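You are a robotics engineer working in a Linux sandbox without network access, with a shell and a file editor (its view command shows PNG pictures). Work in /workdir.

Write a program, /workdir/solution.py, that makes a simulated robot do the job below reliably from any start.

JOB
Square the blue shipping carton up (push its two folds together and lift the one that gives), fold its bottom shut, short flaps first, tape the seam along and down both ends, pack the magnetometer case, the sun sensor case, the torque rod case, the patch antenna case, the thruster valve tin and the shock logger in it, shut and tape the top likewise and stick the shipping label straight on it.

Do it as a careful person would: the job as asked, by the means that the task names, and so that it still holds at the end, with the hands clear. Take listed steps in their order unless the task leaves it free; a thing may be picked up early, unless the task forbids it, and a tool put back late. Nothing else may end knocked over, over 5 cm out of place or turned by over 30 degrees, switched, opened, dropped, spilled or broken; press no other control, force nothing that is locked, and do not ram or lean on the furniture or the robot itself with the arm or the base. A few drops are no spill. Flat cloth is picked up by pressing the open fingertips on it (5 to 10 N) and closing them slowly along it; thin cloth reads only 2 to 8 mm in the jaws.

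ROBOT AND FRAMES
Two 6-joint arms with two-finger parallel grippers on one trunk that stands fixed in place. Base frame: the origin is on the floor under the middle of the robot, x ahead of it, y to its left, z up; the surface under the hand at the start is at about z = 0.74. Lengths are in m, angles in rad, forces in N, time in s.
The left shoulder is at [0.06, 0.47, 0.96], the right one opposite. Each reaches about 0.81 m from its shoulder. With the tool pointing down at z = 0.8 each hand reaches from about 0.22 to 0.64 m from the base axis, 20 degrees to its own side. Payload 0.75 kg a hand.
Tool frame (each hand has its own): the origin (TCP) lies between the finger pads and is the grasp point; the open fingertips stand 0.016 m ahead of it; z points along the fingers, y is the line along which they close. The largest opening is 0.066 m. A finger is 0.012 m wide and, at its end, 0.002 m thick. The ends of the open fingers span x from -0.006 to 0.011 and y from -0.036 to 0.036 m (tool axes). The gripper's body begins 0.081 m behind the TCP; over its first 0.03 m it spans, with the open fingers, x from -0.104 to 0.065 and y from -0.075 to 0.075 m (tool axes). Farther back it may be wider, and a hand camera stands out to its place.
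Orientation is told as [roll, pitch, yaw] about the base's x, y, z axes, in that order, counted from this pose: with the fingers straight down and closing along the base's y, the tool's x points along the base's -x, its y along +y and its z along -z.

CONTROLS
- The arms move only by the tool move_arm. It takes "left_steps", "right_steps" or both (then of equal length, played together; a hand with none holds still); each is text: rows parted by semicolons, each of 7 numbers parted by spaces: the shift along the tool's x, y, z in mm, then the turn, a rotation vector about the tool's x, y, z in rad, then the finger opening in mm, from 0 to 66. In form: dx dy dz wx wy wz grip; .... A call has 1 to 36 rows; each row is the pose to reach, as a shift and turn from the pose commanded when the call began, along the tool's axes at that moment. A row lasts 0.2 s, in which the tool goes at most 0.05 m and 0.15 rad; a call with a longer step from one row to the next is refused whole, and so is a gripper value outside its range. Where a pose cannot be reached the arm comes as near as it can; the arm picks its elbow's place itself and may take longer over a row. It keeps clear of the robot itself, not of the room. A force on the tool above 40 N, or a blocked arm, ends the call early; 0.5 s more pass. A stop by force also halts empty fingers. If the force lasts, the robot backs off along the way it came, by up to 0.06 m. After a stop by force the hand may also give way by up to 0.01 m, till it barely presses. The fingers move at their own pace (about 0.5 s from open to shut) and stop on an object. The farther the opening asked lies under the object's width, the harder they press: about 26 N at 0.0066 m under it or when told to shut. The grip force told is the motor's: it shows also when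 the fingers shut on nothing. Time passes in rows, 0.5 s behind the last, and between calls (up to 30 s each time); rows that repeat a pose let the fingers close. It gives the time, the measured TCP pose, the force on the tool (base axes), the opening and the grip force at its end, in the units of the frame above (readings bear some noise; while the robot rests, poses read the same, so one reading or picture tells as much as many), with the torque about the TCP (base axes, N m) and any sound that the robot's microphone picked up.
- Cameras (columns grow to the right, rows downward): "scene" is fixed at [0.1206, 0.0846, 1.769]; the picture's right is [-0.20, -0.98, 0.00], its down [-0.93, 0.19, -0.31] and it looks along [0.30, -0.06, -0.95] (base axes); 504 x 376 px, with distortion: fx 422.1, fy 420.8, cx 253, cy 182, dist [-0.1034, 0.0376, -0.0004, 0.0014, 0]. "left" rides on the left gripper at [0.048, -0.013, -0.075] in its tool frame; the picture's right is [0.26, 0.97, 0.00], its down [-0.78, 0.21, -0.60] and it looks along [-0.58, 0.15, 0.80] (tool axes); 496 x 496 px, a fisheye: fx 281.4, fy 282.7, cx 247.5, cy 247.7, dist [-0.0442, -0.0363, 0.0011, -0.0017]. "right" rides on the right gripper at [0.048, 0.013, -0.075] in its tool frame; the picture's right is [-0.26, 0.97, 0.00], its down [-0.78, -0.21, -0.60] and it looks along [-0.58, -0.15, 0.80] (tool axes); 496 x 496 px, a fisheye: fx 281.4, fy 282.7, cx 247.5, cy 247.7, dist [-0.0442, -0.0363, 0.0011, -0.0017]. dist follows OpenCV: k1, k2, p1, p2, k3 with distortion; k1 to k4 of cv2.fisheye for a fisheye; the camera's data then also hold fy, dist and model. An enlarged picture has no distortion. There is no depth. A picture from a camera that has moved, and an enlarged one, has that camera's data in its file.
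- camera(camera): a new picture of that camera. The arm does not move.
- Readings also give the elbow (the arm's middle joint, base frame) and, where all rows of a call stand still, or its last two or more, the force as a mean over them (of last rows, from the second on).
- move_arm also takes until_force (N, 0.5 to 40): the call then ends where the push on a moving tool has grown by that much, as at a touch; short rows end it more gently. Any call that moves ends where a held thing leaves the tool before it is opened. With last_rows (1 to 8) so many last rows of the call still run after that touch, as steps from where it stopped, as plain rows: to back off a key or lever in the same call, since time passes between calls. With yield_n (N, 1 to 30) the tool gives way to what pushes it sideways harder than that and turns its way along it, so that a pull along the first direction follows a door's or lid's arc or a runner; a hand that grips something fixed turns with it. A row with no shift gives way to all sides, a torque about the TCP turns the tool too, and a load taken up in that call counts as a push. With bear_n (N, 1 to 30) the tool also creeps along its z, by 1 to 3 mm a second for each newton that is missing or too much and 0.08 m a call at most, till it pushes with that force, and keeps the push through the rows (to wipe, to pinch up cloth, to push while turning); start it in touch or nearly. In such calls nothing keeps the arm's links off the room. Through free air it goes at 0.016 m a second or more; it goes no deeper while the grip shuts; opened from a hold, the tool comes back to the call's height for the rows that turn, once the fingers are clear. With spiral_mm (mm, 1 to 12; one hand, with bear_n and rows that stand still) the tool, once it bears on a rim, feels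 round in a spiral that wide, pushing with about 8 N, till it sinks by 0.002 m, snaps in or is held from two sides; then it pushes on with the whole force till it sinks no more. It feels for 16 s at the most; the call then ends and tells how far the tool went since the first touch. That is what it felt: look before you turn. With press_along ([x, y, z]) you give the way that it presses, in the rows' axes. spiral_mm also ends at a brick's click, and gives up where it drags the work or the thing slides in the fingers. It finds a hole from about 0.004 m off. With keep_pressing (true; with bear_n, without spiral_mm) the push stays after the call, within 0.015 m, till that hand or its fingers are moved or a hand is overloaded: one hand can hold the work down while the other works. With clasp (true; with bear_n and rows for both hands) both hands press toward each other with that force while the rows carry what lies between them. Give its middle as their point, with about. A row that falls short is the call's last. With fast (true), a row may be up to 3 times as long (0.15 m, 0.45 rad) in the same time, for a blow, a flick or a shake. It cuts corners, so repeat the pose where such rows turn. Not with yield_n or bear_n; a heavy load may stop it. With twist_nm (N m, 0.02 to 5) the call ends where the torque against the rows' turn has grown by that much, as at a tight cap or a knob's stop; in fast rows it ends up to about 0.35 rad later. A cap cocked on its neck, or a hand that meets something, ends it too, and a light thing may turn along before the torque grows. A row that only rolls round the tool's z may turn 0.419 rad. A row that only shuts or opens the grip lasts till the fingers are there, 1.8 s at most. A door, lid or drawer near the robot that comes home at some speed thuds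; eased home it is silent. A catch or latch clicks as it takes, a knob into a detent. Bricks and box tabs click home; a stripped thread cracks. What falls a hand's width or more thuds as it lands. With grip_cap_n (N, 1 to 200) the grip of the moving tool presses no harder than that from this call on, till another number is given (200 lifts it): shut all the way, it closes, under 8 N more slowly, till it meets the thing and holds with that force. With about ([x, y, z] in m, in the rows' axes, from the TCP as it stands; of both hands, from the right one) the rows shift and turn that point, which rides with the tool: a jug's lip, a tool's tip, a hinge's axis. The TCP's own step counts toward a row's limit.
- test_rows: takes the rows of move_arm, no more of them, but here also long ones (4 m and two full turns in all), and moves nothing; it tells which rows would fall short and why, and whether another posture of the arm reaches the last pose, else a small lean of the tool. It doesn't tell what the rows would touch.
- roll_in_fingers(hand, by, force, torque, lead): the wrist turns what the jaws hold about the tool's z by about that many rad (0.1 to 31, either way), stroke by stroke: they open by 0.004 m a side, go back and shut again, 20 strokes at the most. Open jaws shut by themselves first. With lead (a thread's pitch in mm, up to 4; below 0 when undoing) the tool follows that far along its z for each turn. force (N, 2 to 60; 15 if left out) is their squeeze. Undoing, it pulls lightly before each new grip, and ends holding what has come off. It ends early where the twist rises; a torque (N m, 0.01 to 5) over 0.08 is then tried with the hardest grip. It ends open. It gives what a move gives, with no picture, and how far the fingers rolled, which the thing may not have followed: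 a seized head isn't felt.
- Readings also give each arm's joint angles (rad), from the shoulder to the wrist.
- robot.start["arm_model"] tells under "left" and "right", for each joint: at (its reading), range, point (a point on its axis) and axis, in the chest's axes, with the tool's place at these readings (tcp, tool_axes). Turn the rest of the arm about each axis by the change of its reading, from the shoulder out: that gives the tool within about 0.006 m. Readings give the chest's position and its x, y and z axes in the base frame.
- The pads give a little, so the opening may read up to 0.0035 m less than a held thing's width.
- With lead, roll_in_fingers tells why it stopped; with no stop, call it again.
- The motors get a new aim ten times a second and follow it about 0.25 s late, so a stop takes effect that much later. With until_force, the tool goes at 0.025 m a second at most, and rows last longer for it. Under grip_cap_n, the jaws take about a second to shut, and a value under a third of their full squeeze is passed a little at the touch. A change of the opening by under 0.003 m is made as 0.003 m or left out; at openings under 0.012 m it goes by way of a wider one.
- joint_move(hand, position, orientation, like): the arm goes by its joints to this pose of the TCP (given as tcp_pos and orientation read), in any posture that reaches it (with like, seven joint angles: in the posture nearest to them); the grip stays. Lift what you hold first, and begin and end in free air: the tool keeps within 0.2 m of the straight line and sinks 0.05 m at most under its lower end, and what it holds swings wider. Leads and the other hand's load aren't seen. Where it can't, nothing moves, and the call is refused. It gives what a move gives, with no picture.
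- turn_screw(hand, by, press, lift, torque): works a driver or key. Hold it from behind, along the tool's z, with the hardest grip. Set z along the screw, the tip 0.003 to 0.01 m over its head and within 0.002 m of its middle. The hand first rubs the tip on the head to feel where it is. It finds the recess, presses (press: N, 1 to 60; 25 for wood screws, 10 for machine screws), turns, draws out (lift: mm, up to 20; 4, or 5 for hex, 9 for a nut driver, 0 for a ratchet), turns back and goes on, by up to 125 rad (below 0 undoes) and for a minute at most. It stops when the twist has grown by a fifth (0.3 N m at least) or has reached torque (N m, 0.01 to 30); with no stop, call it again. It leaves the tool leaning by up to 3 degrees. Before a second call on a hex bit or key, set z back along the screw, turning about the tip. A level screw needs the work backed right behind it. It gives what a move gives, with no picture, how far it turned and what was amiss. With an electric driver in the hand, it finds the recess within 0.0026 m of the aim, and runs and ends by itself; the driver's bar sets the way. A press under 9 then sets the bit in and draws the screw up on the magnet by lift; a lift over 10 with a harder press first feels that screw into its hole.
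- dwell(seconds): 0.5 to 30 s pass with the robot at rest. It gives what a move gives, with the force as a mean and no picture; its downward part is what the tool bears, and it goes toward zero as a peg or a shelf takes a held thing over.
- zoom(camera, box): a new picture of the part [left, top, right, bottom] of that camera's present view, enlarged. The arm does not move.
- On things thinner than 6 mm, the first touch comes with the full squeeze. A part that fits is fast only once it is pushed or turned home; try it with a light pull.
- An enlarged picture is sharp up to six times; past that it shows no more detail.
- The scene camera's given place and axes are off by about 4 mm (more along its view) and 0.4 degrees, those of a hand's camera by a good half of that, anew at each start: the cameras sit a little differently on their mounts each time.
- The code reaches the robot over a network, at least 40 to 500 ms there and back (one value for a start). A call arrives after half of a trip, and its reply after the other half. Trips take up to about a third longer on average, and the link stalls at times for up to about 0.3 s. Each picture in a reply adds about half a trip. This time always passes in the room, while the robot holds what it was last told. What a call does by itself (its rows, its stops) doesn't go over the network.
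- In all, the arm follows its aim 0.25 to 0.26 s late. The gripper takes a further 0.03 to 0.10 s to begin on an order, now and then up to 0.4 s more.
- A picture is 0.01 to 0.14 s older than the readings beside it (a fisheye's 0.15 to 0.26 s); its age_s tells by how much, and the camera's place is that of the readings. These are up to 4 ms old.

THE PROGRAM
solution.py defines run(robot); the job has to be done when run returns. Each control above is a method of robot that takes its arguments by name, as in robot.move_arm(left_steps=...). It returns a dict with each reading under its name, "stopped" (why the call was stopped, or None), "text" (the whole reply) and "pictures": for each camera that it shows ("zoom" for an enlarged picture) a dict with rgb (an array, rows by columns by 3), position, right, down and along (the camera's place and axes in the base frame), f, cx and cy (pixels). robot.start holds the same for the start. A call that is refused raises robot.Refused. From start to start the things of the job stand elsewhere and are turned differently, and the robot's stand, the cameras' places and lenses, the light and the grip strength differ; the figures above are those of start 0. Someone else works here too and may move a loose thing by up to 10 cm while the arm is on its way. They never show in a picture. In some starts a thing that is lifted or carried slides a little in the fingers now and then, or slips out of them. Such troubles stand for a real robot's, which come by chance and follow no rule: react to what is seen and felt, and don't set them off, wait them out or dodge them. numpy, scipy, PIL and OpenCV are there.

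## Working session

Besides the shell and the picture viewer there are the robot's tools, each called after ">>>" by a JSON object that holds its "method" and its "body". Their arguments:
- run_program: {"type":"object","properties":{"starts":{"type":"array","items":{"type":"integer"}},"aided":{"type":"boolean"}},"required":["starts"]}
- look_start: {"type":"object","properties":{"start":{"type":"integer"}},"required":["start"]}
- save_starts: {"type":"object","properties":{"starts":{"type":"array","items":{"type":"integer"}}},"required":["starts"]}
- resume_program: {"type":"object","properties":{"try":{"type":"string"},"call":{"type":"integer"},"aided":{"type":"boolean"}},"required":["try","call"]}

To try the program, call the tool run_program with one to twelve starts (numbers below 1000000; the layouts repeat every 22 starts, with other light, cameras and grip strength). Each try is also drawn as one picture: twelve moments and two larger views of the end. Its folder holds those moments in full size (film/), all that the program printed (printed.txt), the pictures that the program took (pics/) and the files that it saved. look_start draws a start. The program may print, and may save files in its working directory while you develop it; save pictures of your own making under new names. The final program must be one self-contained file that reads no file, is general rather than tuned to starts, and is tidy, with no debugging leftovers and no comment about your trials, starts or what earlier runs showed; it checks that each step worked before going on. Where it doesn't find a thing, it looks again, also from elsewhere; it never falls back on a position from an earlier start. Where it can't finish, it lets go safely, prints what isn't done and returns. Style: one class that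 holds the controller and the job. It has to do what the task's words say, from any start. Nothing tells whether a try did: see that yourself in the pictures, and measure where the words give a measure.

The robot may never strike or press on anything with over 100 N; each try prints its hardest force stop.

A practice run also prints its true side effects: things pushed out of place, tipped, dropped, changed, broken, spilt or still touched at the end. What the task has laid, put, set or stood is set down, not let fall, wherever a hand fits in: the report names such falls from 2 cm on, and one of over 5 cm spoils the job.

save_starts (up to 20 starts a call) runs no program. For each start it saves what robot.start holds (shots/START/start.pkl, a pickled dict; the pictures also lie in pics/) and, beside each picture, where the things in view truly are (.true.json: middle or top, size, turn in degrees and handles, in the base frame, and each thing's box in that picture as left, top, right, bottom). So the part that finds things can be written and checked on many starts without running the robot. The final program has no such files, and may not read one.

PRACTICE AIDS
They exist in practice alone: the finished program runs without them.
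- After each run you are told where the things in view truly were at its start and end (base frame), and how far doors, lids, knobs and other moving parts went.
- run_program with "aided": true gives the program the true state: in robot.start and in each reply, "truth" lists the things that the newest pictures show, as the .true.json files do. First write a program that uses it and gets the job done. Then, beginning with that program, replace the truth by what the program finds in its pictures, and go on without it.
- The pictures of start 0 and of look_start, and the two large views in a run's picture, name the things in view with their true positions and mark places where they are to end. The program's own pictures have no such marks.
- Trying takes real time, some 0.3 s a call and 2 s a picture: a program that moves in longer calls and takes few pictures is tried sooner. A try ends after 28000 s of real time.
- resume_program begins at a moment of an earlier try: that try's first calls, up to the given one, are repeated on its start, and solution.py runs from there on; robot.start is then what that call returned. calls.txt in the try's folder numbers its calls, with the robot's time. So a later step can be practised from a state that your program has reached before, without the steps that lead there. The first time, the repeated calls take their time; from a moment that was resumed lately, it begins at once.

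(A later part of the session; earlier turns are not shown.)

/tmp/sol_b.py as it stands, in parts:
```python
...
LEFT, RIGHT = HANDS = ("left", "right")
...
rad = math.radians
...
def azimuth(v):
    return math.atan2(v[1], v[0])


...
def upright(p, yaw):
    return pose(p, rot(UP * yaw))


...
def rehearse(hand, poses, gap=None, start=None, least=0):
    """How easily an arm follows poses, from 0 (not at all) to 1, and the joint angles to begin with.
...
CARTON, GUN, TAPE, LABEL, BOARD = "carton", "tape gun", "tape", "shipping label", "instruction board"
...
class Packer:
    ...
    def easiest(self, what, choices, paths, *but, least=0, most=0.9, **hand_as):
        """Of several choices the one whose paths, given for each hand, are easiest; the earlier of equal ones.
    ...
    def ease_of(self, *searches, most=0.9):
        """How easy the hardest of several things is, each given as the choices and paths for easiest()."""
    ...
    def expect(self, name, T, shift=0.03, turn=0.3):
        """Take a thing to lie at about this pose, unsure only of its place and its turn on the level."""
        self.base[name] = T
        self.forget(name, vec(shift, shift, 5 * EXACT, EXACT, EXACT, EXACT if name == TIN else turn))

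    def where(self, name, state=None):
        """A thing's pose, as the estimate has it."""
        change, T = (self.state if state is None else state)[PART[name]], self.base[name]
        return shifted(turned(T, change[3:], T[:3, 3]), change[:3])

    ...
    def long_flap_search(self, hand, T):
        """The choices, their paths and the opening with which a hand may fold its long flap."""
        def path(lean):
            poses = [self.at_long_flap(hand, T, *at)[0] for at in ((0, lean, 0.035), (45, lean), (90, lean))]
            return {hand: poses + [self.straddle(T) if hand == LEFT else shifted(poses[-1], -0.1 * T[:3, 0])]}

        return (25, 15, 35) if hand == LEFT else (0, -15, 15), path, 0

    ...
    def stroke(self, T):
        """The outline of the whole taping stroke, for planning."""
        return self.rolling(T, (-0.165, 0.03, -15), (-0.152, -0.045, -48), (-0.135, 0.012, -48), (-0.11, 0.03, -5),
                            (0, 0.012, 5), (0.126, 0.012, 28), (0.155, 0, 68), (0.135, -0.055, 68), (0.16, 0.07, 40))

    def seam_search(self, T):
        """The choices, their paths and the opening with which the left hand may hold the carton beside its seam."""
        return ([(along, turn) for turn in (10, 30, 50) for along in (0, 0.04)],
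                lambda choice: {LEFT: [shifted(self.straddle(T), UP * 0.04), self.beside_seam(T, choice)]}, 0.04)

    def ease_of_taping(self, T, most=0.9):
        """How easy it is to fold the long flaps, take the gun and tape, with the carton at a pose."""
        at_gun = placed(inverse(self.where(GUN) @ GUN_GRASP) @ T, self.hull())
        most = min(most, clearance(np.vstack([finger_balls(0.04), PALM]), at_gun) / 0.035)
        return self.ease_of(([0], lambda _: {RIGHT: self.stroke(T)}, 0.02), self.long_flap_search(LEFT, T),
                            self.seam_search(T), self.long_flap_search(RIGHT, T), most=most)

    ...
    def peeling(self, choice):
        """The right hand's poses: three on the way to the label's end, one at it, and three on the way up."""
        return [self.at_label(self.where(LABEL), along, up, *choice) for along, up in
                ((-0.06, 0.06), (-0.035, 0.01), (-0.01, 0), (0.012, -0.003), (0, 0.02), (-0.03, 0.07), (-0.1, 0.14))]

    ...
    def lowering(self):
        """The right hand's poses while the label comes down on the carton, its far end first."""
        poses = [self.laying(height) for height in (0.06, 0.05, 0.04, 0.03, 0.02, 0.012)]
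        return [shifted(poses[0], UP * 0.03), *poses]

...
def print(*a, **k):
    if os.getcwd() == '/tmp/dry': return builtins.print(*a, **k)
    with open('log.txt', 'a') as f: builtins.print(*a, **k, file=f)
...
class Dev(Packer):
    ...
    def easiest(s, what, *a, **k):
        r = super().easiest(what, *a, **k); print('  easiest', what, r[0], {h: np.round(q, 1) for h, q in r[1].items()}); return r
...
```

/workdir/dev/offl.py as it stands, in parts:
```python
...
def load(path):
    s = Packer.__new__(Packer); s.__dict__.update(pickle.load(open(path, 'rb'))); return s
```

```bash
cd /workdir/runs; awk '/== 5 /,0' 152_start180/log.txt | grep -v "^\[.*mv" | cut -c1-170 | head -90; echo; grep -n "checkpoint" 152_start182/log.txt 152_start180/log.txt 152_start227/log.txt | tail -32
```

```text
== 5 shut and tape its bottom
  [122] fit carton scene 0.96 [ 0.35  -0.     0.876] 91.2 [88.  1.  2. -2.  3.] 
  easiest fold the short flaps 0 {'l': (0.99, [-0.5, -0.0, 2.1, -0.9, 0.9, 0.0])}
  easiest fold the short flaps 0 {'r': (0.99, [0.5, 0.0, 2.1, 0.9, 0.9, -0.1])}
  [126] fit carton left 0.93 [ 0.353 -0.     0.876] 90.2 [88.  1.  2. -2.  3.] [-0.   0.3 -0.3  0.6  0.1  1.4]
  [128] fit carton right 0.88 [0.357 0.    0.876] 91.3 [88.  0.  2. -1.  3.] [ 0.8 -0.1  0.2 -1.  -1.2 -4.2]
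  [135] fit carton scene 0.99 [0.352 0.002 0.876] 91.6 [89.  1. 86. -2. 93.] 
  [136] fit magnetometer scene 0.57 [0.452 0.346 0.754] 130.4  
  [136] fit sun scene 0.95 [0.296 0.361 0.753] 96.9  
  [136] fit torque scene 0.53 [0.56  0.196 0.754] 79.8  
  [137] fit torque scene 0.97 [0.56  0.195 0.754] 80.0  
  [136] fit patch scene 0.77 [0.435 0.251 0.751] 170.9  
  [136] fit thruster scene 0.80 [0.58  0.301 0.756] 0.0  
  [136] fit shock scene 0.99 [0.366 0.466 0.75 ] 112.0  
  [136] fit tape scene 0.90 [ 0.474 -0.368  0.769] -8.1  
  easiest hold the carton T {'l': (0.99, [-0.7, 0.5, 1.0, -0.3, 1.5, 0.8])}
  easiest hold the carton T {'r': (0.99, [1.0, 0.1, 1.6, 0.2, 1.2, -0.7])}
  [141] fit carton left 0.96 [ 0.35  -0.     0.876] 91.9 [89.  1. 90. -2. 92.] [ 0.1  0.2 -0.2  0.4  0.3  1. ]
  [143] fit carton right 0.95 [0.35  0.002 0.876] 91.8 [89.  2. 89. -2. 91.] [ 0.7 -0.3  0.1 -1.2 -0.7 -4.2]
  [153] fit carton scene 0.96 [ 0.327 -0.1    0.876] 145.2 [90.  1. 89.  1. 90.] 
  easiest fold the long flaps 25 {'l': (0.99, [-0.8, 0.3, 1.6, -0.8, 0.8, 0.1])}
  easiest fold the long flaps 0 {'r': (0.98, [1.1, -0.5, 2.4, -0.1, 0.6, 1.8])}
  [157] fit carton left 0.97 [ 0.327 -0.099  0.876] 145.0 [90.  1. 89.  1. 90.] [ 0.   0.3 -0.2  0.6  0.3  1.1]
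  [159] fit carton right 0.81 [ 0.327 -0.1    0.876] 145.1 [90.  1. 89.  1. 90.] [ 0.9 -0.1 -0.1 -1.  -1.  -4.1]
  [165] fit carton scene 1.01 [ 0.321 -0.09   0.876] 147.4 [92. 90. 90. 90. 90.] 
  [166] fit tape scene 0.78 [ 0.474 -0.368  0.769] -8.3  
  easiest reach the tape gun T {'r': (0.66, [0.2, 0.2, 1.9, 0.0, 1.0, -2.8])}
  [169] fit tape right 0.78 [ 0.474 -0.367  0.769] -8.4  [ 0.9 -0.1  0.  -1.1 -0.9 -4.2]
[173] t=422 STOP stopped in row 17 (right hand): the held thing left the tool; the commanded pose is now the measured | l [ 0.285 -0.065  0.933] e[ 11 -10  40] F[1 0 5] g
Mishap: the tape gun slipped out of the right hand.
  easiest reach the tape gun T {'r': (0.68, [0.2, 0.2, 1.9, 0.0, 1.0, -2.7])}
  [181] fit carton scene 0.87 [ 0.324 -0.088  0.876] 148.8 [92. 90. 90. 90. 90.] 
  easiest fold the long flaps 25 {'l': (0.99, [-0.8, 0.2, 1.7, -0.8, 0.7, 0.1])}
  easiest fold the long flaps 0 {'r': (0.98, [1.0, -0.5, 2.4, -0.0, 0.5, 1.6])}
  [185] fit carton left 0.47 [ 0.324 -0.088  0.876] 148.7 [92. 90. 90. 86. 90.] [ 0.   0.3 -0.2  0.5  0.3  1.1]
  [187] fit carton right 0.75 [ 0.319 -0.097  0.876] 150.6 [92. 88. 90. 90. 90.] [ 0.9  0.3  0.6 -1.1 -0.4 -4.3]
  [193] fit carton scene 0.93 [ 0.321 -0.098  0.876] 153.4 [91. 90. 90. 90. 90.] 
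  [195] fit tape scene 0.79 [ 0.455 -0.394  0.768] -17.5  
  easiest reach the tape gun T {'r': (0.93, [0.2, 0.2, 2.0, -0.0, 0.9, -2.6])}
  [198] fit tape right 0.75 [ 0.454 -0.392  0.768] -17.8  [ 0.8 -0.1  0.2 -1.  -0.9 -4.3]
  [207] fit tape right 0.80 [ 0.514 -0.411  0.909] -19.2  [ 0.8 -0.2  0.2 -1.  -0.8 -4.4]
  [213] fit tape right 0.82 [ 0.584 -0.232  0.942] 152.9  [ 0.9 -0.2  0.2 -0.9 -0.8 -4.3]
      <220 rip>
      <221 rip, rip>
  [225] fit tape right 0.79 [ 0.475 -0.175  1.099] 156.7  [ 0.8 -0.1  0.1 -1.  -0.9 -4.3]
      <230 rip, rip, rip, rip>
      <233 rip, rip, rip, rip, rip>
      <235 snap>
  [238] fit tape right 0.79 [0.082 0.021 1.022] -28.6  [ 0.8 -0.2  0.2 -1.  -0.8 -4.4]
Mishap: the tape doesn't stick.
  easiest reach the tape gun T {'r': (0.96, [0.2, 0.2, 2.0, -0.0, 0.9, -2.6])}
  easiest hold the carton [0, 10] {'l': (0.98, [-1.4, 0.5, 1.3, 0.7, 1.0, -1.2])}
  [258] fit tape right 0.75 [ 0.507 -0.374  0.904] -10.7  [ 0.7 -0.2  0.2 -1.  -0.9 -4.4]
  easiest reach the tape gun T {'r': (0.7, [0.3, 0.2, 2.0, 0.0, 0.9, -2.7])}
  [265] fit tape scene 0.76 [ 0.464 -0.367  0.769] -8.2  
  [266] fit carton scene 0.91 [ 0.332 -0.108  0.876] 155.3 [92. 90. 90. 90. 90.] 
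  easiest fold the long flaps 25 {'l': (0.99, [-0.8, 0.2, 1.7, -0.7, 0.6, -0.1])}
  easiest fold the long flaps 0 {'r': (0.99, [0.8, -0.5, 2.4, 0.4, 0.6, 1.0])}
  [270] fit carton left 0.94 [ 0.333 -0.107  0.876] 155.2 [92. 90. 90. 93. 90.] [ 0.   0.3 -0.2  0.5  0.3  1.2]
  [272] fit carton right 0.95 [ 0.333 -0.108  0.876] 155.2 [92. 91. 90. 93. 90.] [ 0.9 -0.2 -0.1 -1.  -1.  -4.4]
  [278] fit carton scene 0.81 [ 0.342 -0.093  0.876] 170.3 [93. 90. 90. 90. 90.] 
  [279] fit tape scene 0.78 [ 0.464 -0.367  0.769] -8.3  
  easiest reach the tape gun T {'r': (0.68, [0.3, 0.2, 2.0, 0.0, 0.9, -2.7])}
  [282] fit tape right 0.77 [ 0.464 -0.365  0.769] -8.6  [ 0.8 -0.2  0.1 -1.  -0.9 -4.4]
  [291] fit tape right 0.76 [ 0.525 -0.374  0.91 ] -10.2  [ 0.8 -0.2  0.1 -1.  -0.8 -4.4]
  easiest reach the tape gun T {'r': (0.7, [0.3, 0.2, 2.0, 0.0, 0.9, -2.7])}
Mishap: there is no clear way for the right hand.
  [298] fit tape right 0.78 [ 0.512 -0.373  0.908] -8.7  [ 0.8 -0.2  0.1 -1.  -0.9 -4.4]
  easiest reach the tape gun T {'r': (0.68, [0.2, 0.2, 2.0, 0.0, 0.9, -2.8])}
  [305] fit tape scene 0.77 [ 0.465 -0.367  0.769] -8.0  
  [306] fit carton scene 0.93 [ 0.342 -0.094  0.876] 170.5 [92. 90. 90. 90. 90.] 
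  easiest fold the long flaps 25 {'l': (0.99, [-1.0, 0.1, 1.9, -0.3, 0.4, -0.8])}
  easiest fold the long flaps 0 {'r': (0.99, [0.5, -0.3, 2.3, 0.7, 0.9, 0.3])}
  [310] fit carton left 0.95 [ 0.342 -0.095  0.876] 170.7 [92. 90. 90. 90. 90.] [ 0.1  0.3 -0.3  0.4  0.3  1.1]
  [312] fit carton right 0.96 [ 0.342 -0.094  0.876] 170.6 [92. 91. 90. 90. 90.] [ 0.8 -0.1  0.  -1.1 -0.7 -4.4]
  [318] fit carton scene 0.65 [ 0.35  -0.079  0.876] -174.3 [92. 90. 90. 90. 89.] 
  [318] fit carton scene 0.54 [ 0.345 -0.079  0.876] -174.3 [91. 36. 90. 57. 90.] 
  [320] fit carton scene 0.62 [ 0.349 -0.079  0.876] -174.2 [92. 90. 90. 90. 90.] 
  [319] fit carton scene 0.72 [ 0.35  -0.079  0.876] -174.3 [92. 90. 90. 89. 90.] 
  [321] fit carton scene 0.52 [ 0.347 -0.079  0.876] -174.2 [91. 36. 90. 57. 90.] 
  [322] fit carton scene 0.15 [0.447 0.044 0.876] -174.2 [89. 48. 89. 55. 90.] 
  [323] fit carton scene 0.07 [ 0.403 -0.246  0.876] -152.9 [90. 48. 90. 48. 90.] 
  [319] fit carton scene 0.53 [ 0.348 -0.079  0.876] -174.3 [92. 54. 90. 57. 90.] 
  [324] fit tape scene 0.77 [ 0.464 -0.367  0.769] -8.0  
  easiest reach the tape gun T {'r': (0.66, [0.3, 0.2, 2.0, 0.0, 0.9, -2.7])}
  [327] fit tape right 0.75 [ 0.464 -0.365  0.769] -8.4  [ 0.8 -0.1  0.  -1.  -0.9 -4.4]
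  [336] fit tape right 0.80 [ 0.526 -0.374  0.91 ] -9.4  [ 0.8 -0.2  0.1 -1.  -0.8 -4.4]
  easiest reach the tape gun T {'r': (0.69, [0.3, 0.2, 2.0, 0.0, 0.9, -2.7])}
Mishap: there is no clear way for the right hand.
 truth None 

152_start182/log.txt:226:checkpoint s6 call 240
152_start182/log.txt:309:checkpoint s7 call 309
152_start182/log.txt:328:checkpoint s8 call 328
152_start182/log.txt:346:checkpoint s9 call 347
152_start182/log.txt:364:checkpoint s10 call 366
152_start182/log.txt:382:checkpoint s11 call 385
152_start182/log.txt:400:checkpoint s12 call 404
152_start182/log.txt:432:checkpoint s13 call 442
152_start182/log.txt:571:checkpoint s14 call 611
152_start182/log.txt:581:checkpoint s15 call 622
152_start182/log.txt:601:checkpoint s16 call 627
152_start180/log.txt:14:checkpoint s0 call 33
152_start180/log.txt:26:checkpoint s1 call 45
152_start180/log.txt:50:checkpoint s2 call 55
152_start180/log.txt:91:checkpoint s3 call 101
152_start180/log.txt:112:checkpoint s4 call 121
152_start180/log.txt:287:checkpoint s5 call 336
152_start227/log.txt:14:checkpoint s0 call 33
152_start227/log.txt:26:checkpoint s1 call 45
152_start227/log.txt:43:checkpoint s2 call 47
152_start227/log.txt:83:checkpoint s3 call 89
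152_start227/log.txt:123:checkpoint s4 call 127
152_start227/log.txt:224:checkpoint s5 call 239
152_start227/log.txt:234:checkpoint s6 call 250
152_start227/log.txt:324:checkpoint s7 call 322
152_start227/log.txt:343:checkpoint s8 call 341
152_start227/log.txt:361:checkpoint s9 call 360
152_start227/log.txt:379:checkpoint s10 call 379
152_start227/log.txt:397:checkpoint s11 call 398
152_start227/log.txt:415:checkpoint s12 call 417
152_start227/log.txt:449:checkpoint s13 call 458
152_start227/log.txt:700:checkpoint s14 call 725
```

```bash
cd /workdir/runs; cat > /workdir/dev/rot.py <<'E'
import re,glob,sys,numpy as np
rows=[]
for f in sorted(sum([glob.glob(f'/workdir/runs/{r}_start*/log.txt') for r in sys.argv[1:]],[])):
    L=open(f).read().split('\n'); step=None
    for i,l in enumerate(L):
        m=re.match(r'== (\d+) ',l)
        if m: step=int(m[1]); n=0
        if 'easiest fold the long flaps' in l and "{'r'" in l:
            fits=[(j,x) for j,x in enumerate(L[i:i+30]) if 'fit carton' in x]
            sc=[x for j,x in fits if 'scene' in x]
            b=[x for j,x in fits if 'scene' not in x]
            if not sc or not b: continue
            g=lambda x:[float(v) for v in re.findall(r'-?\d+\.\d*',x.split(']',1)[1])][1:5]
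            A,B=g(b[0]),g(sc[0]); n+=1
            rows.append((f.split('/')[3],step,n,A[0],A[1],A[3],B[0]-A[0],B[1]-A[1],(B[3]-A[3]+180)%360-180, L[i-1].split()[5],L[i].split()[5]))
for st in (5,14):
  for first in (1,0):
    R=[r for r in rows if r[1]==st and (r[2]==1)==first]
    if R: d=np.array([r[8] for r in R]); print(st,'first' if first else 'again',len(R),np.percentile(d,[0,10,50,90,100]).round(1))
for r in rows:
    if abs(r[8])>6: print(r[:3],np.round(r[3:9],3),r[9:])
E
python3 /workdir/dev/rot.py 14[0-9] 15[0-9]; cat ../src/70_pack.py | sed -n 1,269p | grep -n "base\b\|del self" 
```

```text
5 first 55 [-0.3  1.4  2.4  3.5  4.6]
5 again 3 [ 4.7  6.8 15.  15.1 15.1]
14 first 52 [ 0.4  1.6  2.7  5.5 12.3]
14 again 4 [-0.1 -0.   2.4  6.8  7.7]
('144_start155', 14, 1) [ 3.490e-01 -9.900e-02  1.448e+02  1.600e-02 -6.000e-03  1.230e+01] ('25', '-15')
('152_start180', 5, 3) [ 3.330e-01 -1.070e-01  1.552e+02  9.000e-03  1.400e-02  1.510e+01] ('25', '0')
('152_start180', 5, 4) [ 3.420e-01 -9.500e-02  1.707e+02  8.000e-03  1.600e-02  1.500e+01] ('25', '0')
('152_start182', 14, 1) [ 3.480e-01 -9.900e-02  1.449e+02  1.000e-03 -1.000e-03  6.600e+00] ('25', '-15')
('152_start188', 14, 1) [ 3.500e-01 -1.000e-01  1.452e+02  3.000e-03 -2.000e-03  6.200e+00] ('25', '-15')
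('152_start227', 14, 1) [ 3.490e-01 -1.010e-01  1.446e+02  1.800e-02 -1.900e-02  1.140e+01] ('25', '-15')
('152_start227', 14, 3) [ 3.57e-01 -1.17e-01  1.65e+02  1.50e-02 -1.40e-02  7.70e+00] ('25', '0')
147:            for other in filter(self.base.__contains__, ITEMS):
184:            carton, self.fixtures[CARTON] = self.base.pop(CARTON), self.work_space(0.04, 0.04, 0)
186:            self.base[CARTON] = carton
187:            del self.fixtures[CARTON]
229:        for name in filter(self.base.__contains__, ITEMS):
256:            del self.base[name]
```

```bash
cd /workdir/src; cat ../dev/offl.py; cat > /tmp/a.py <<'E'
exec(open('/workdir/dev/offl.py').read())
s=load('/workdir/runs/152_start182/s15.pkl')
T0=s.where(CARTON); print(T0[:3,3], np.degrees(azimuth(T0[:3,0])), s.where(LABEL)[:3,3])
import time
def peel(skew):
    try:
        s.easiest("take the label", [(p,skew) for p in (35,42,28,50,22)], lambda c:{RIGHT:s.peeling(c)}, LABEL,"feeder",opening=0.024,most=0.5); return round(s.ease,2)
    except Failed: return 0
sk=(0,15,-15,22,-30,30)
print('peel',[peel(k) for k in sk])
for x,y in ((0.35,-0.1),(0.33,-0.1),(0.35,-0.16),(0.38,-0.1)):
  for yaw in (110,120,130,135,140,145,150,155,160,165,170):
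    T=upright((x,y,T0[2,3]),rad(yaw)); s.expect(CARTON,T)
    o=[]
    for k in sk:
        s.skew=k; o.append(round(rehearse(RIGHT,s.lowering())[0],2))
    print(x,y,yaw,'tape %.2f'%s.ease_of_taping(T),'lay',[float(v) for v in o])
E
python3 /tmp/a.py
```

```text
# offline: load a checkpoint into a Packer with no robot
import sys, pickle, glob, os
_src = ''.join(open(f).read() for f in sorted(glob.glob('/workdir/src/[0-8][0-9]_*.py'))) + open('/workdir/src/dev.py').read()
exec(_src)
import builtins; print = builtins.print
def load(path):
    s = Packer.__new__(Packer); s.__dict__.update(pickle.load(open(path, 'rb'))); return s
[ 0.355 -0.097  0.792] 154.82006274637928 [ 0.761 -0.318  0.815]
peel [0, 0.5, 0, 0.5, 0, 0.5]
0.35 -0.1 110 tape 0.00 lay [0.98, 0.98, 0.98, 0.98, 0.97, 0.99]
0.35 -0.1 120 tape 0.00 lay [0.98, 0.98, 0.98, 0.99, 0.97, 0.99]
0.35 -0.1 130 tape 0.00 lay [0.98, 0.98, 0.98, 0.99, 0.97, 0.54]
0.35 -0.1 135 tape 0.00 lay [0.98, 0.99, 0.98, 0.73, 0.98, 0.25]
0.35 -0.1 140 tape 0.25 lay [0.98, 0.85, 0.98, 0.44, 0.98, 0.0]
0.35 -0.1 145 tape 0.25 lay [0.98, 0.57, 0.98, 0.15, 0.98, 0.0]
0.35 -0.1 150 tape 0.25 lay [0.98, 0.27, 0.98, 0.0, 0.98, 0.0]
0.35 -0.1 155 tape 0.00 lay [0.86, 0.0, 0.98, 0.0, 0.98, 0.0]
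0.35 -0.1 160 tape 0.00 lay [0.57, 0.0, 0.98, 0.0, 0.98, 0.0]
0.35 -0.1 165 tape 0.00 lay [0.26, 0.0, 0.98, 0.0, 0.98, 0.0]
0.35 -0.1 170 tape 0.00 lay [0.0, 0.0, 0.78, 0.0, 0.98, 0.0]
0.33 -0.1 110 tape 0.00 lay [0.98, 0.98, 0.97, 0.98, 0.97, 0.98]
0.33 -0.1 120 tape 0.00 lay [0.98, 0.98, 0.98, 0.98, 0.97, 0.99]
0.33 -0.1 130 tape 0.00 lay [0.98, 0.98, 0.98, 0.99, 0.97, 0.7]
0.33 -0.1 135 tape 0.00 lay [0.98, 0.99, 0.98, 0.89, 0.98, 0.43]
0.33 -0.1 140 tape 0.25 lay [0.98, 0.99, 0.98, 0.62, 0.98, 0.16]
0.33 -0.1 145 tape 0.25 lay [0.98, 0.74, 0.98, 0.34, 0.98, 0.0]
0.33 -0.1 150 tape 0.25 lay [0.98, 0.47, 0.98, 0.0, 0.98, 0.0]
0.33 -0.1 155 tape 0.00 lay [0.98, 0.18, 0.98, 0.0, 0.98, 0.0]
0.33 -0.1 160 tape 0.00 lay [0.74, 0.0, 0.98, 0.0, 0.98, 0.0]
0.33 -0.1 165 tape 0.00 lay [0.46, 0.0, 0.98, 0.0, 0.98, 0.0]
0.33 -0.1 170 tape 0.00 lay [0.16, 0.0, 0.97, 0.0, 0.98, 0.0]
0.35 -0.16 110 tape 0.00 lay [0.98, 0.98, 0.98, 0.98, 0.97, 0.99]
0.35 -0.16 120 tape 0.00 lay [0.98, 0.98, 0.98, 0.98, 0.97, 0.98]
0.35 -0.16 130 tape 0.25 lay [0.98, 0.98, 0.98, 0.91, 0.98, 0.5]
0.35 -0.16 135 tape 0.25 lay [0.98, 0.98, 0.98, 0.67, 0.98, 0.26]
0.35 -0.16 140 tape 0.25 lay [0.98, 0.78, 0.98, 0.43, 0.98, 0.0]
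0.35 -0.16 145 tape 0.25 lay [0.98, 0.54, 0.98, 0.19, 0.98, 0.0]
0.35 -0.16 150 tape 0.25 lay [0.98, 0.3, 0.98, 0.0, 0.98, 0.0]
0.35 -0.16 155 tape 0.00 lay [0.79, 0.0, 0.98, 0.0, 0.98, 0.0]
0.35 -0.16 160 tape 0.00 lay [0.54, 0.0, 0.98, 0.0, 0.98, 0.0]
0.35 -0.16 165 tape 0.00 lay [0.28, 0.0, 0.98, 0.0, 0.98, 0.0]
0.35 -0.16 170 tape 0.00 lay [0.0, 0.0, 0.73, 0.0, 0.98, 0.0]
0.38 -0.1 110 tape 0.00 lay [0.98, 0.98, 0.98, 0.98, 0.97, 0.99]
0.38 -0.1 120 tape 0.00 lay [0.98, 0.98, 0.98, 0.99, 0.97, 0.86]
0.38 -0.1 130 tape 0.00 lay [0.98, 0.99, 0.98, 0.77, 0.98, 0.26]
0.38 -0.1 135 tape 0.00 lay [0.98, 0.9, 0.98, 0.46, 0.98, 0.0]
0.38 -0.1 140 tape 0.25 lay [0.98, 0.6, 0.98, 0.14, 0.98, 0.0]
0.38 -0.1 145 tape 0.25 lay [0.98, 0.28, 0.98, 0.0, 0.98, 0.0]
0.38 -0.1 150 tape 0.00 lay [0.84, 0.0, 0.98, 0.0, 0.98, 0.0]
0.38 -0.1 155 tape 0.00 lay [0.58, 0.0, 0.98, 0.0, 0.98, 0.0]
0.38 -0.1 160 tape 0.00 lay [0.26, 0.0, 0.92, 0.0, 0.98, 0.0]
0.38 -0.1 165 tape 0.00 lay [0.0, 0.0, 0.66, 0.0, 0.98, 0.0]
0.38 -0.1 170 tape 0.00 lay [0.0, 0.0, 0.36, 0.0, 0.93, 0.0]
```

```bash
cd /workdir/src; cat > /tmp/a.py <<'E'
exec(open('/workdir/dev/offl.py').read())
for f in ('152_start182/s13','152_start180/s4'):
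  s=load('/workdir/runs/%s.pkl'%f)
  T0=s.where(CARTON); print(T0[:3,3], np.degrees(azimuth(T0[:3,0])))
  for x,y in ((0.35,-0.1),(0.325,-0.1),(0.35,-0.13),(0.35,-0.16)):
    for yaw in (130,135,140,145,150,155,160,165):
      T=upright((x,y,T0[2,3]),rad(yaw))
      o=[s.ease_of(q) for q in (([0], lambda _: {RIGHT: s.stroke(T)}, 0.02), s.long_flap_search(LEFT, T), s.seam_search(T), s.long_flap_search(RIGHT, T))]
      print(x,y,yaw,np.round(o,2))
E
python3 /tmp/a.py; grep -h "^NOTE [0-9]" /workdir/runs/15[0-2]_start*/log.txt | awk '{print $2}' | sort | uniq -c | sort -k1nr | head -40 | column -c 200
```

```text
[0.355 0.038 0.792] 90.16497203856508
0.35 -0.1 130 [0.  0.9 0.9 0.9]
0.35 -0.1 135 [0.  0.9 0.9 0.9]
0.35 -0.1 140 [0.24 0.9  0.9  0.9 ]
0.35 -0.1 145 [0.24 0.9  0.9  0.9 ]
0.35 -0.1 150 [0.24 0.9  0.9  0.87]
0.35 -0.1 155 [0.  0.9 0.9 0.9]
0.35 -0.1 160 [0.  0.9 0.9 0.9]
0.35 -0.1 165 [0.  0.9 0.9 0.9]
0.325 -0.1 130 [0.  0.9 0.9 0.9]
0.325 -0.1 135 [0.  0.9 0.9 0.9]
0.325 -0.1 140 [0.24 0.9  0.9  0.9 ]
0.325 -0.1 145 [0.24 0.9  0.9  0.9 ]
0.325 -0.1 150 [0.24 0.9  0.9  0.9 ]
0.325 -0.1 155 [0.14 0.9  0.9  0.9 ]
0.325 -0.1 160 [0.  0.9 0.9 0.9]
0.325 -0.1 165 [0.  0.9 0.9 0.9]
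0.35 -0.13 130 [0.  0.9 0.9 0.9]
0.35 -0.13 135 [0.24 0.9  0.89 0.9 ]
0.35 -0.13 140 [0.24 0.9  0.9  0.9 ]
0.35 -0.13 145 [0.24 0.9  0.9  0.9 ]
0.35 -0.13 150 [0.24 0.9  0.9  0.9 ]
0.35 -0.13 155 [0.  0.9 0.9 0.9]
0.35 -0.13 160 [0.  0.9 0.9 0.9]
0.35 -0.13 165 [0.   0.9  0.86 0.9 ]
0.35 -0.16 130 [0.24 0.9  0.88 0.9 ]
0.35 -0.16 135 [0.24 0.9  0.9  0.9 ]
0.35 -0.16 140 [0.24 0.9  0.9  0.9 ]
0.35 -0.16 145 [0.24 0.9  0.9  0.88]
0.35 -0.16 150 [0.24 0.9  0.9  0.9 ]
0.35 -0.16 155 [0.   0.9  0.89 0.9 ]
0.35 -0.16 160 [0.   0.8  0.62 0.9 ]
0.35 -0.16 165 [0.   0.42 0.3  0.9 ]
[ 0.35  -0.     0.876] 91.15708595982093
0.35 -0.1 130 [0.  0.9 0.9 0.9]
0.35 -0.1 135 [0.  0.9 0.9 0.9]
0.35 -0.1 140 [0.3 0.9 0.9 0.9]
0.35 -0.1 145 [0.69 0.9  0.9  0.9 ]
0.35 -0.1 150 [0.  0.9 0.9 0.9]
0.35 -0.1 155 [0.  0.9 0.9 0.9]
0.35 -0.1 160 [0.  0.9 0.9 0.9]
0.35 -0.1 165 [0.  0.9 0.9 0.9]
0.325 -0.1 130 [0.  0.9 0.9 0.9]
0.325 -0.1 135 [0.  0.9 0.9 0.9]
0.325 -0.1 140 [0.13 0.9  0.9  0.9 ]
0.325 -0.1 145 [0.86 0.9  0.9  0.9 ]
0.325 -0.1 150 [0.54 0.9  0.9  0.9 ]
0.325 -0.1 155 [0.  0.9 0.9 0.9]
0.325 -0.1 160 [0.  0.9 0.9 0.9]
0.325 -0.1 165 [0.  0.9 0.9 0.9]
0.35 -0.13 130 [0.  0.9 0.9 0.9]
0.35 -0.13 135 [0.23 0.9  0.9  0.9 ]
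0.35 -0.13 140 [0.9 0.9 0.9 0.9]
0.35 -0.13 145 [0.7  0.9  0.87 0.9 ]
0.35 -0.13 150 [0.   0.9  0.87 0.9 ]
0.35 -0.13 155 [0.  0.9 0.9 0.9]
0.35 -0.13 160 [0.   0.9  0.79 0.9 ]
0.35 -0.13 165 [0.   0.81 0.49 0.9 ]
0.35 -0.16 130 [0.2 0.9 0.9 0.9]
0.35 -0.16 135 [0.9 0.9 0.9 0.9]
0.35 -0.16 140 [0.9 0.9 0.9 0.9]
0.35 -0.16 145 [0.68 0.9  0.9  0.9 ]
0.35 -0.16 150 [0.   0.9  0.66 0.9 ]
0.35 -0.16 155 [0.   0.81 0.36 0.9 ]
0.35 -0.16 160 [0.   0.46 0.1  0.9 ]
0.35 -0.16 165 [0.   0.09 0.   0.9 ]bash: column: command not found
```

```bash
cd /workdir/runs; for r in 144_start155 152_start182 152_start188 152_start177; do echo $r; awk '/== 14 /,0' $r/log.txt | awk '/easiest fold the long/,0' | head -12 | cut -c1-175; done; awk '/== 14 /,0' 152_start182/log.txt | awk '/easiest fold the long/,0' | sed -n 13,75p | cut -c1-175
```

```text
144_start155
  easiest fold the long flaps 25 {'l': (0.99, [-0.7, 0.4, 1.6, -1.0, 0.7, 0.4])}
  easiest fold the long flaps -15 {'r': (0.99, [0.7, -0.2, 2.5, 1.1, 0.5, 0.3])}
  [494] fit carton left 0.97 [ 0.349 -0.099  0.792] 144.8 [89. -0. 85.  3. 84.] [ 0.2 -0.5  0.8 -1.9 -1.9  0. ]
  [496] fit carton right 0.98 [ 0.348 -0.1    0.792] 145.0 [88. -1. 85.  3. 84.] [ 0.1  0.1 -0.2 -0.3  0.9 -1.7]
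[497] t=1341 mv | l [ 0.349 -0.055  0.851] e[ 8 -7 19] F[ 3 -3  8] g0.0/23 | r [ 0.303 -0.111  0.846] e[5 6 8] F[-1  1  7] g0.0/23
[498] t=1344 mv | l [ 0.348 -0.055  0.849] e[ 8 -7 17] F[ 2 -1  7] g0.0/23 | r [ 0.381 -0.166  0.849] e[-1  6  8] F[3 4 3] g0.0/24
[499] t=1348 mv | l [ 0.311 -0.06   0.848] e[ 17 -10  38] F[ 5  7 18] g65.5 | r [ 0.381 -0.169  0.849] e[0 3 7] F[ 3  1 -1] g0.0/22
[500] t=1350 mv | l [ 0.311 -0.06   0.849] e[ 17 -10  38] F[ 4  7 21] g65.5 | r [ 0.357 -0.203  0.927] e[-1 -1 -2] F[ 2  0 -2] g0.0/23
  [502] fit carton scene 0.99 [ 0.365 -0.105  0.792] 157.1 [90. 90. 90. 90. 89.] 
  [503] fit tape scene 0.73 [ 0.431 -0.493  0.769] 21.5  
  easiest reach the tape gun T {'r': (0.96, [-0.2, 0.1, 2.1, -0.0, 0.9, 2.6])}
  [506] fit tape right 0.81 [ 0.431 -0.494  0.769] 21.0  [ 0.   0.1 -0.1 -0.4  0.7 -2. ]
152_start182
  easiest fold the long flaps 25 {'l': (0.99, [-0.7, 0.4, 1.6, -1.0, 0.7, 0.4])}
  easiest fold the long flaps -15 {'r': (0.99, [0.7, -0.2, 2.5, 1.1, 0.5, 0.3])}
  [479] fit carton left 1.00 [ 0.348 -0.099  0.792] 144.9 [88. -1. 86.  2. 85.] [ 2.5  0.1 -0.8 -7.   1.6 -1.6]
  [481] fit carton right 1.00 [ 0.347 -0.099  0.792] 144.9 [88. -1. 86.  2. 85.] [-0.1 -0.2  0.4 -0.9 -0.5  4.4]
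[482] t=1213 mv | l [ 0.348 -0.053  0.85 ] e[ 8 -6 18] F[1 1 7] g0.0/23 | r [ 0.302 -0.109  0.848] e[4 7 9] F[-2  0  6] g0.0/23
[483] t=1216 mv | l [ 0.347 -0.053  0.848] e[ 7 -6 16] F[0 1 7] g0.0/23 | r [ 0.38  -0.167  0.847] e[0 5 6] F[3 5 4] g0.0/23
[484] t=1220 mv | l [ 0.308 -0.059  0.848] e[ 14 -10  37] F[ 5  4 18] g65.5 | r [ 0.38  -0.169  0.846] e[0 2 5] F[4 2 0] g0.0/23
[485] t=1222 mv | l [ 0.307 -0.059  0.848] e[ 14 -10  37] F[ 4  4 18] g65.5 | r [ 0.356 -0.202  0.924] e[-1  0 -3] F[ 3  3 -1] g0.0/23
  [487] fit carton scene 1.01 [ 0.349 -0.1    0.792] 151.5 [89. 90. 90. 90. 89.] 
  [488] fit tape scene 0.75 [ 0.448 -0.387  0.769] 26.5  
  easiest reach the tape gun T {'r': (0.5, [0.1, 0.2, 2.0, 0.0, 0.9, 2.8])}
  [491] fit tape right 0.76 [ 0.446 -0.387  0.769] 26.7  [-0.1 -0.2  0.5 -0.9 -0.7  4.2]
152_start188
  easiest fold the long flaps 25 {'l': (0.99, [-0.7, 0.4, 1.6, -1.0, 0.7, 0.4])}
  easiest fold the long flaps -15 {'r': (0.99, [0.7, -0.2, 2.5, 1.1, 0.5, 0.3])}
  [438] fit carton left 1.05 [ 0.35  -0.1    0.792] 145.2 [88. -1. 85.  2. 84.] [ 1.5 -0.5  0.5 -3.  -0.1  1.6]
  [440] fit carton right 0.99 [ 0.349 -0.101  0.792] 145.2 [88. -1. 85.  2. 84.] [-0.7 -0.1 -0.1  2.8 -1.2 -1.3]
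[441] t=1065 mv | l [ 0.35  -0.056  0.85 ] e[ 8 -7 18] F[ 3 -3  8] g0.0/24 | r [ 0.304 -0.111  0.847] e[4 6 8] F[-1  1  7] g0.0/22
[442] t=1068 mv | l [ 0.35  -0.055  0.847] e[ 8 -7 15] F[ 3 -1  7] g0.0/23 | r [ 0.382 -0.168  0.847] e[-1  5  6] F[3 4 3] g0.0/23
[443] t=1072 mv | l [ 0.312 -0.061  0.848] e[ 17 -11  38] F[ 5  7 18] g65.1 | r [ 0.383 -0.17   0.848] e[0 3 7] F[ 3  2 -1] g0.0/23
[444] t=1074 mv | l [ 0.312 -0.061  0.848] e[ 17 -11  38] F[ 5  6 20] g65.1 | r [ 0.359 -0.204  0.927] e[-1 -1 -1] F[ 3  3 -1] g0.0/23
  [446] fit carton scene 1.02 [ 0.353 -0.102  0.792] 151.4 [89. 90. 90. 90. 89.] 
  [447] fit tape scene 0.66 [ 0.434 -0.37   0.769] -2.4  
  easiest reach the tape gun T {'r': (0.39, [0.3, 0.1, 2.1, 0.0, 0.9, -2.8])}
  [450] fit tape right 0.79 [ 0.435 -0.372  0.769] -2.6  [-0.7 -0.   0.1  2.7 -1.4 -1.5]
152_start177
  easiest fold the long flaps 25 {'l': (0.99, [-0.7, 0.4, 1.7, -1.0, 0.7, 0.4])}
  easiest fold the long flaps -15 {'r': (0.99, [0.7, -0.2, 2.5, 1.1, 0.5, 0.3])}
  [464] fit carton left 1.05 [ 0.349 -0.099  0.792] 145.3 [88.  0. 85.  0. 85.] [ 0.3 -0.3  0.5 -1.8 -1.8  0.4]
  [466] fit carton right 0.98 [ 0.349 -0.1    0.792] 145.5 [88.  0. 85. -0. 85.] [-0.3 -0.1 -0.2 -0.3  0.9 -2.1]
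[467] t=1144 mv | l [ 0.348 -0.053  0.848] e[ 7 -6 16] F[2 0 7] g0.0/24 | r [ 0.304 -0.112  0.846] e[4 5 8] F[-2  1  8] g0.0/23
[468] t=1147 mv | l [ 0.348 -0.054  0.847] e[ 7 -6 15] F[1 0 9] g0.0/23 | r [ 0.382 -0.168  0.848] e[-1  4  7] F[3 5 3] g0.0/23
[469] t=1151 mv | l [ 0.309 -0.062  0.849] e[ 15 -11  38] F[ 5  4 18] g65.7 | r [ 0.382 -0.17   0.847] e[-1  2  6] F[2 2 1] g0.0/23
[470] t=1153 mv | l [ 0.309 -0.062  0.849] e[ 14 -11  38] F[ 4  4 19] g65.7 | r [ 0.358 -0.205  0.926] e[-1 -2 -1] F[4 4 0] g0.0/23
  [472] fit carton scene 1.00 [ 0.352 -0.101  0.792] 150.3 [90. 90. 90. 90. 90.] 
  [473] fit tape scene 0.73 [ 0.431 -0.497  0.769] 20.5  
  easiest reach the tape gun T {'r': (0.95, [-0.2, 0.1, 2.1, 0.0, 0.9, 2.6])}
  [476] fit tape right 0.75 [ 0.429 -0.498  0.769] 20.1  [-0.3 -0.  -0.1 -0.3  0.9 -2.2]
[492] t=1235 mv | l [ 0.307 -0.059  0.848] e[ 14 -10  37] F[ 4  4 21] g65.5 | r [ 0.412 -0.423  0.759] e[-1  0  0] F[1 0 3] g40.2
[495] t=1243 mv | l [ 0.307 -0.059  0.848] e[ 14 -10  37] F[ 4  4 20] g65.5 | r [ 0.459 -0.401  0.891] e[ 0 -1 -2] F[-7 -1 -4] g21.8/11
[497] t=1249 mv | l [ 0.307 -0.059  0.848] e[ 14 -10  37] F[ 3  4 20] g65.5 | r [ 0.494 -0.383  0.916] e[1 1 3] F[-8 -1 -2] g21.8/32
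[498] t=1250 mv | l [ 0.307 -0.059  0.848] e[ 14 -10  37] F[ 2  5 21] g65.5 | r [ 0.486 -0.386  0.944] e[3 2 1] F[ 0  1 -8] g21.8/32
  [500] fit tape right 0.76 [ 0.504 -0.359  0.911] 23.3  [-0.2 -0.2  0.5 -1.  -0.6  4.2]
[502] t=1267 mv | l [ 0.307 -0.059  0.848] e[ 14 -10  37] F[ 4  3 21] g65.5 | r [ 0.568 -0.207  1.046] e[1 1 1] F[-10  -2  -8] g21.8/32
[504] t=1277 mv | l [ 0.307 -0.059  0.848] e[ 14 -11  37] F[ 4  3 20] g65.5 | r [ 0.623 -0.238  0.913] e[ 1 -1  0] F[-15  -1  -4] g21.8/32
  [506] fit tape right 0.65 [ 0.605 -0.239  0.869] 153.3  [-0.1 -0.1  0.4 -1.  -0.7  4.2]
[507] t=1281 mv | l [ 0.307 -0.059  0.848] e[ 14 -11  37] F[ 4  3 21] g65.5 | r [ 0.625 -0.24   0.902] e[ 2 -1 -1] F[-6  0 -2] g21.8/32
      <508 rip>
[508] t=1284 mv | l [ 0.307 -0.059  0.848] e[ 14 -11  37] F[ 3  3 20] g65.5 | r [ 0.613 -0.238  0.868] e[  2  -6 -35] F[ 37   0 -10] g21.8/32
[509] t=1285 mv | l [ 0.307 -0.059  0.848] e[ 14 -11  37] F[ 4  3 22] g65.5 | r [ 0.612 -0.238  0.868] e[  3  -7 -34] F[ 37   0 -10] g21.8/32
[510] t=1286 mv | l [ 0.307 -0.059  0.848] e[ 13 -11  37] F[ 3  5 21] g65.5 | r [ 0.61  -0.239  0.868] e[  4  -9 -34] F[ 37   0 -11] g21.8/33
[511] t=1288 mv | l [ 0.307 -0.059  0.848] e[ 13 -11  37] F[ 2  4 22] g65.5 | r [ 0.608 -0.239  0.869] e[  5 -11 -33] F[ 36  -1 -11] g21.8/32
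[512] t=1289 mv | l [ 0.307 -0.059  0.848] e[ 13 -11  37] F[ 2  4 22] g65.5 | r [ 0.607 -0.239  0.869] e[  6 -12 -33] F[ 35  -1 -10] g21.8/32
[513] t=1290 mv | l [ 0.307 -0.059  0.848] e[ 13 -11  37] F[ 4  4 21] g65.5 | r [ 0.604 -0.24   0.87 ] e[  6 -14 -32] F[ 34  -2 -12] g21.8/33
      <514 rip>
[514] t=1292 mv | l [ 0.307 -0.059  0.848] e[ 13 -11  37] F[ 4  4 22] g65.5 | r [ 0.603 -0.239  0.87 ] e[  8 -15 -32] F[ 35  -3 -11] g21.8/33
[515] t=1293 STOP stopped in row 6 (right hand): the arm was blocked; the commanded pose is now the measured one | l [ 0.307 -0.06   0.848] e[ 13 -11  37] F[-2  3  6] g65.5 | 
[517] t=1295 mv | l [ 0.307 -0.06   0.85 ] e[0 0 2] F[-3  6  5] g65.9 | r [ 0.599 -0.238  0.872] e[0 0 0] F[ 1  0 -4] g22.2/33
Mishap: the tape gun was stopped.
[518] t=1297 mv | l [ 0.299 -0.056  0.92 ] e[-1  0  0] F[ 0  1 -3] g65.9 | r [ 0.599 -0.238  0.872] e[ 0 -1  0] F[ 2  0 -5] g22.2/33
  easiest reach the tape gun T {'r': (0.51, [0.1, 0.2, 2.0, -0.0, 0.9, 2.8])}
[520] t=1307 mv | l [0.15  0.609 1.043] e[-1 -2  0] F[3 2 1] g65.9 | r [ 0.602 -0.249  0.936] e[ 1 -1 -2] F[ 1  0 -7] g21.8/33
      <521 snap>
[521] t=1314 mv | l [0.149 0.608 1.042] e[-1 -3 -1] F[2 2 2] g65.9 | r [ 0.556 -0.202  1.064] e[ 2 -1 -1] F[10  2 -1] g21.8/32
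[523] t=1329 mv | l [0.149 0.608 1.041] e[-2 -3 -2] F[1 2 0] g65.9 | r [ 0.477 -0.394  0.946] e[ 2 -1  1] F[-3 -1 -4] g21.8/32
  [525] fit tape right 0.69 [ 0.495 -0.366  0.911] 26.5  [-0.1 -0.2  0.5 -1.  -0.7  4.2]
[526] t=1336 mv | l [0.149 0.608 1.041] e[-2 -3 -2] F[1 0 1] g65.9 | r [ 0.456 -0.404  0.893] e[2 0 1] F[ 8  1 -4] g21.8/32
[528] t=1342 mv | l [0.149 0.608 1.042] e[-2 -3 -1] F[0 0 0] g65.9 | r [ 0.415 -0.424  0.76 ] e[ 2 -1  5] F[-4  0 14] g21.8/11
[530] t=1346 mv | l [0.149 0.608 1.042] e[-2 -3 -1] F[2 1 0] g65.9 | r [ 0.413 -0.423  0.844] e[ 0  1 -1] F[-1  0 -4] g39.8
  easiest reach the tape gun T {'r': (0.54, [0.1, 0.2, 2.0, 0.0, 0.9, 2.8])}
  [532] fit tape scene 0.74 [ 0.453 -0.388  0.769] 25.5  
  [533] fit carton scene 0.84 [ 0.349 -0.101  0.792] 151.7 [89. 90. 90. 90. 88.] 
  easiest fold the long flaps 25 {'l': (0.99, [-0.8, 0.4, 1.8, -1.0, 0.6, 0.3])}
  easiest fold the long flaps 0 {'r': (0.97, [0.8, -0.3, 2.5, 0.7, 0.2, 0.7])}
  [537] fit carton left 0.55 [ 0.35  -0.1    0.792] 151.6 [89. 90. 90. 90. 88.] [ 2.5  0.2 -0.7 -7.   1.6 -1.5]
  [539] fit carton right 0.47 [ 0.347 -0.105  0.792] 151.5 [89. 89. 90. 90. 88.] [-0.1  0.   0.6 -1.  -0.5  4.2]
  [540] fit carton scene 0.85 [ 0.349 -0.101  0.792] 151.7 [89. 90. 90. 90. 88.] 
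[541] t=1369 mv | l [ 0.336 -0.055  0.846] e[ 0 -7 15] F[-5  7 11] g0.0/26 | r [ 0.304 -0.119  0.845] e[3 5 7] F[-1 -2  8] g0.0/26
[542] t=1372 mv | l [ 0.34  -0.056  0.846] e[ 3 -7 15] F[-3  4  8] g0.0/26 | r [ 0.39  -0.165  0.846] e[0 3 6] F[3 4 3] g0.0/26
[543] t=1376 mv | l [ 0.307 -0.066  0.848] e[16 -9 37] F[ 5  7 19] g65.5 | r [ 0.39  -0.166  0.846] e[0 2 6] F[ 2  2 -1] g0.0/26
[544] t=1378 mv | l [ 0.307 -0.066  0.847] e[16 -9 37] F[ 4  8 19] g65.5 | r [ 0.37  -0.201  0.925] e[-1  0 -1] F[ 3  2 -2] g0.0/26
  [546] fit carton scene 1.00 [ 0.354 -0.098  0.792] 153.8 [89. 90. 90. 90. 90.] 
  [547] fit tape scene 0.78 [ 0.453 -0.388  0.769] 25.5  
  easiest reach the tape gun T {'r': (0.47, [0.1, 0.2, 2.0, 0.0, 0.9, 2.8])}
  [550] fit tape right 0.78 [ 0.452 -0.389  0.769] 25.3  [-0.1 -0.1  0.4 -0.9 -0.7  4.2]
[551] t=1392 mv | l [ 0.307 -0.067  0.847] e[ 16 -10  37] F[ 3  8 20] g65.5 | r [ 0.416 -0.425  0.759] e[-1 -1  0] F[1 1 2] g40.2
[554] t=1400 mv | l [ 0.307 -0.067  0.847] e[ 16 -10  37] F[ 3  7 21] g65.5 | r [ 0.464 -0.404  0.891] e[ 0 -1 -2] F[-6 -1 -4] g21.8/11
[556] t=1406 mv | l [ 0.307 -0.067  0.847] e[ 16 -10  37] F[ 4  6 21] g65.5 | r [ 0.499 -0.385  0.916] e[2 1 3] F[-8 -1  0] g21.8/32
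[557] t=1407 mv | l [ 0.307 -0.067  0.847] e[ 16 -10  37] F[ 3  8 22] g65.5 | r [ 0.491 -0.391  0.941] e[ 2 -1 -3] F[ 1  0 -8] g21.8/32
  [559] fit tape right 0.75 [ 0.508 -0.365  0.907] 22.1  [-0.2 -0.2  0.5 -0.9 -0.6  4.2]
[562] t=1425 mv | l [ 0.307 -0.067  0.847] e[ 15 -10  37] F[ 3  6 22] g65.5 | r [ 0.576 -0.198  1.047] e[1 0 2] F[-10  -3  -7] g21.8/32
[563] t=1433 mv | l [ 0.307 -0.067  0.847] e[ 15 -10  37] F[ 2  6 21] g65.5 | r [ 0.621 -0.222  0.93 ] e[ 1 -1  2] F[-8  0 -4] g21.8/32
  [565] fit tape right 0.71 [ 0.607 -0.224  0.884] 154.8  [-0.1 -0.1  0.4 -0.9 -0.7  4.2]
[566] t=1437 mv | l [ 0.307 -0.067  0.847] e[ 15 -10  37] F[ 4  6 21] g65.5 | r [ 0.622 -0.221  0.923] e[ 2 -1  0] F[-11  -1  -4] g21.8/32
[567] t=1438 mv | l [ 0.307 -0.067  0.847] e[ 15 -10  37] F[ 3  5 22] g65.5 | r [ 0.616 -0.219  0.912] e[ 1 -2 -1] F[ 2  0 -2] g21.8/33
[568] t=1440 mv | l [ 0.307 -0.067  0.847] e[ 15 -10  37] F[ 4  6 21] g65.5 | r [ 0.618 -0.221  0.909] e[ 3 -3  1] F[-14  -2  -4] g21.8/32
[569] t=1441 mv | l [ 0.307 -0.067  0.847] e[ 15 -10  37] F[ 3  6 22] g65.5 | r [ 0.617 -0.22   0.904] e[ 5 -4 -3] F[19  0 -6] g21.8/32
[570] t=1443 mv | l [ 0.307 -0.067  0.847] e[ 15 -10  37] F[ 3  6 21] g65.5 | r [ 0.617 -0.223  0.903] e[ 4 -6  1] F[-10  -3  -3] g21.8/32
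      <571 rip, snap, rip>
[571] t=1444 mv | l [ 0.306 -0.067  0.847] e[ 15 -10  37] F[ 3  6 21] g65.5 | r [ 0.615 -0.224  0.901] e[ 5 -9 -2] F[20 -1 -6] g21.8/33
[572] t=1445 mv | l [ 0.306 -0.067  0.847] e[ 15 -10  37] F[ 3  6 22] g65.5 | r [ 0.614 -0.224  0.902] e[  7 -10  -1] F[20 -1 -5] g21.8/32
```

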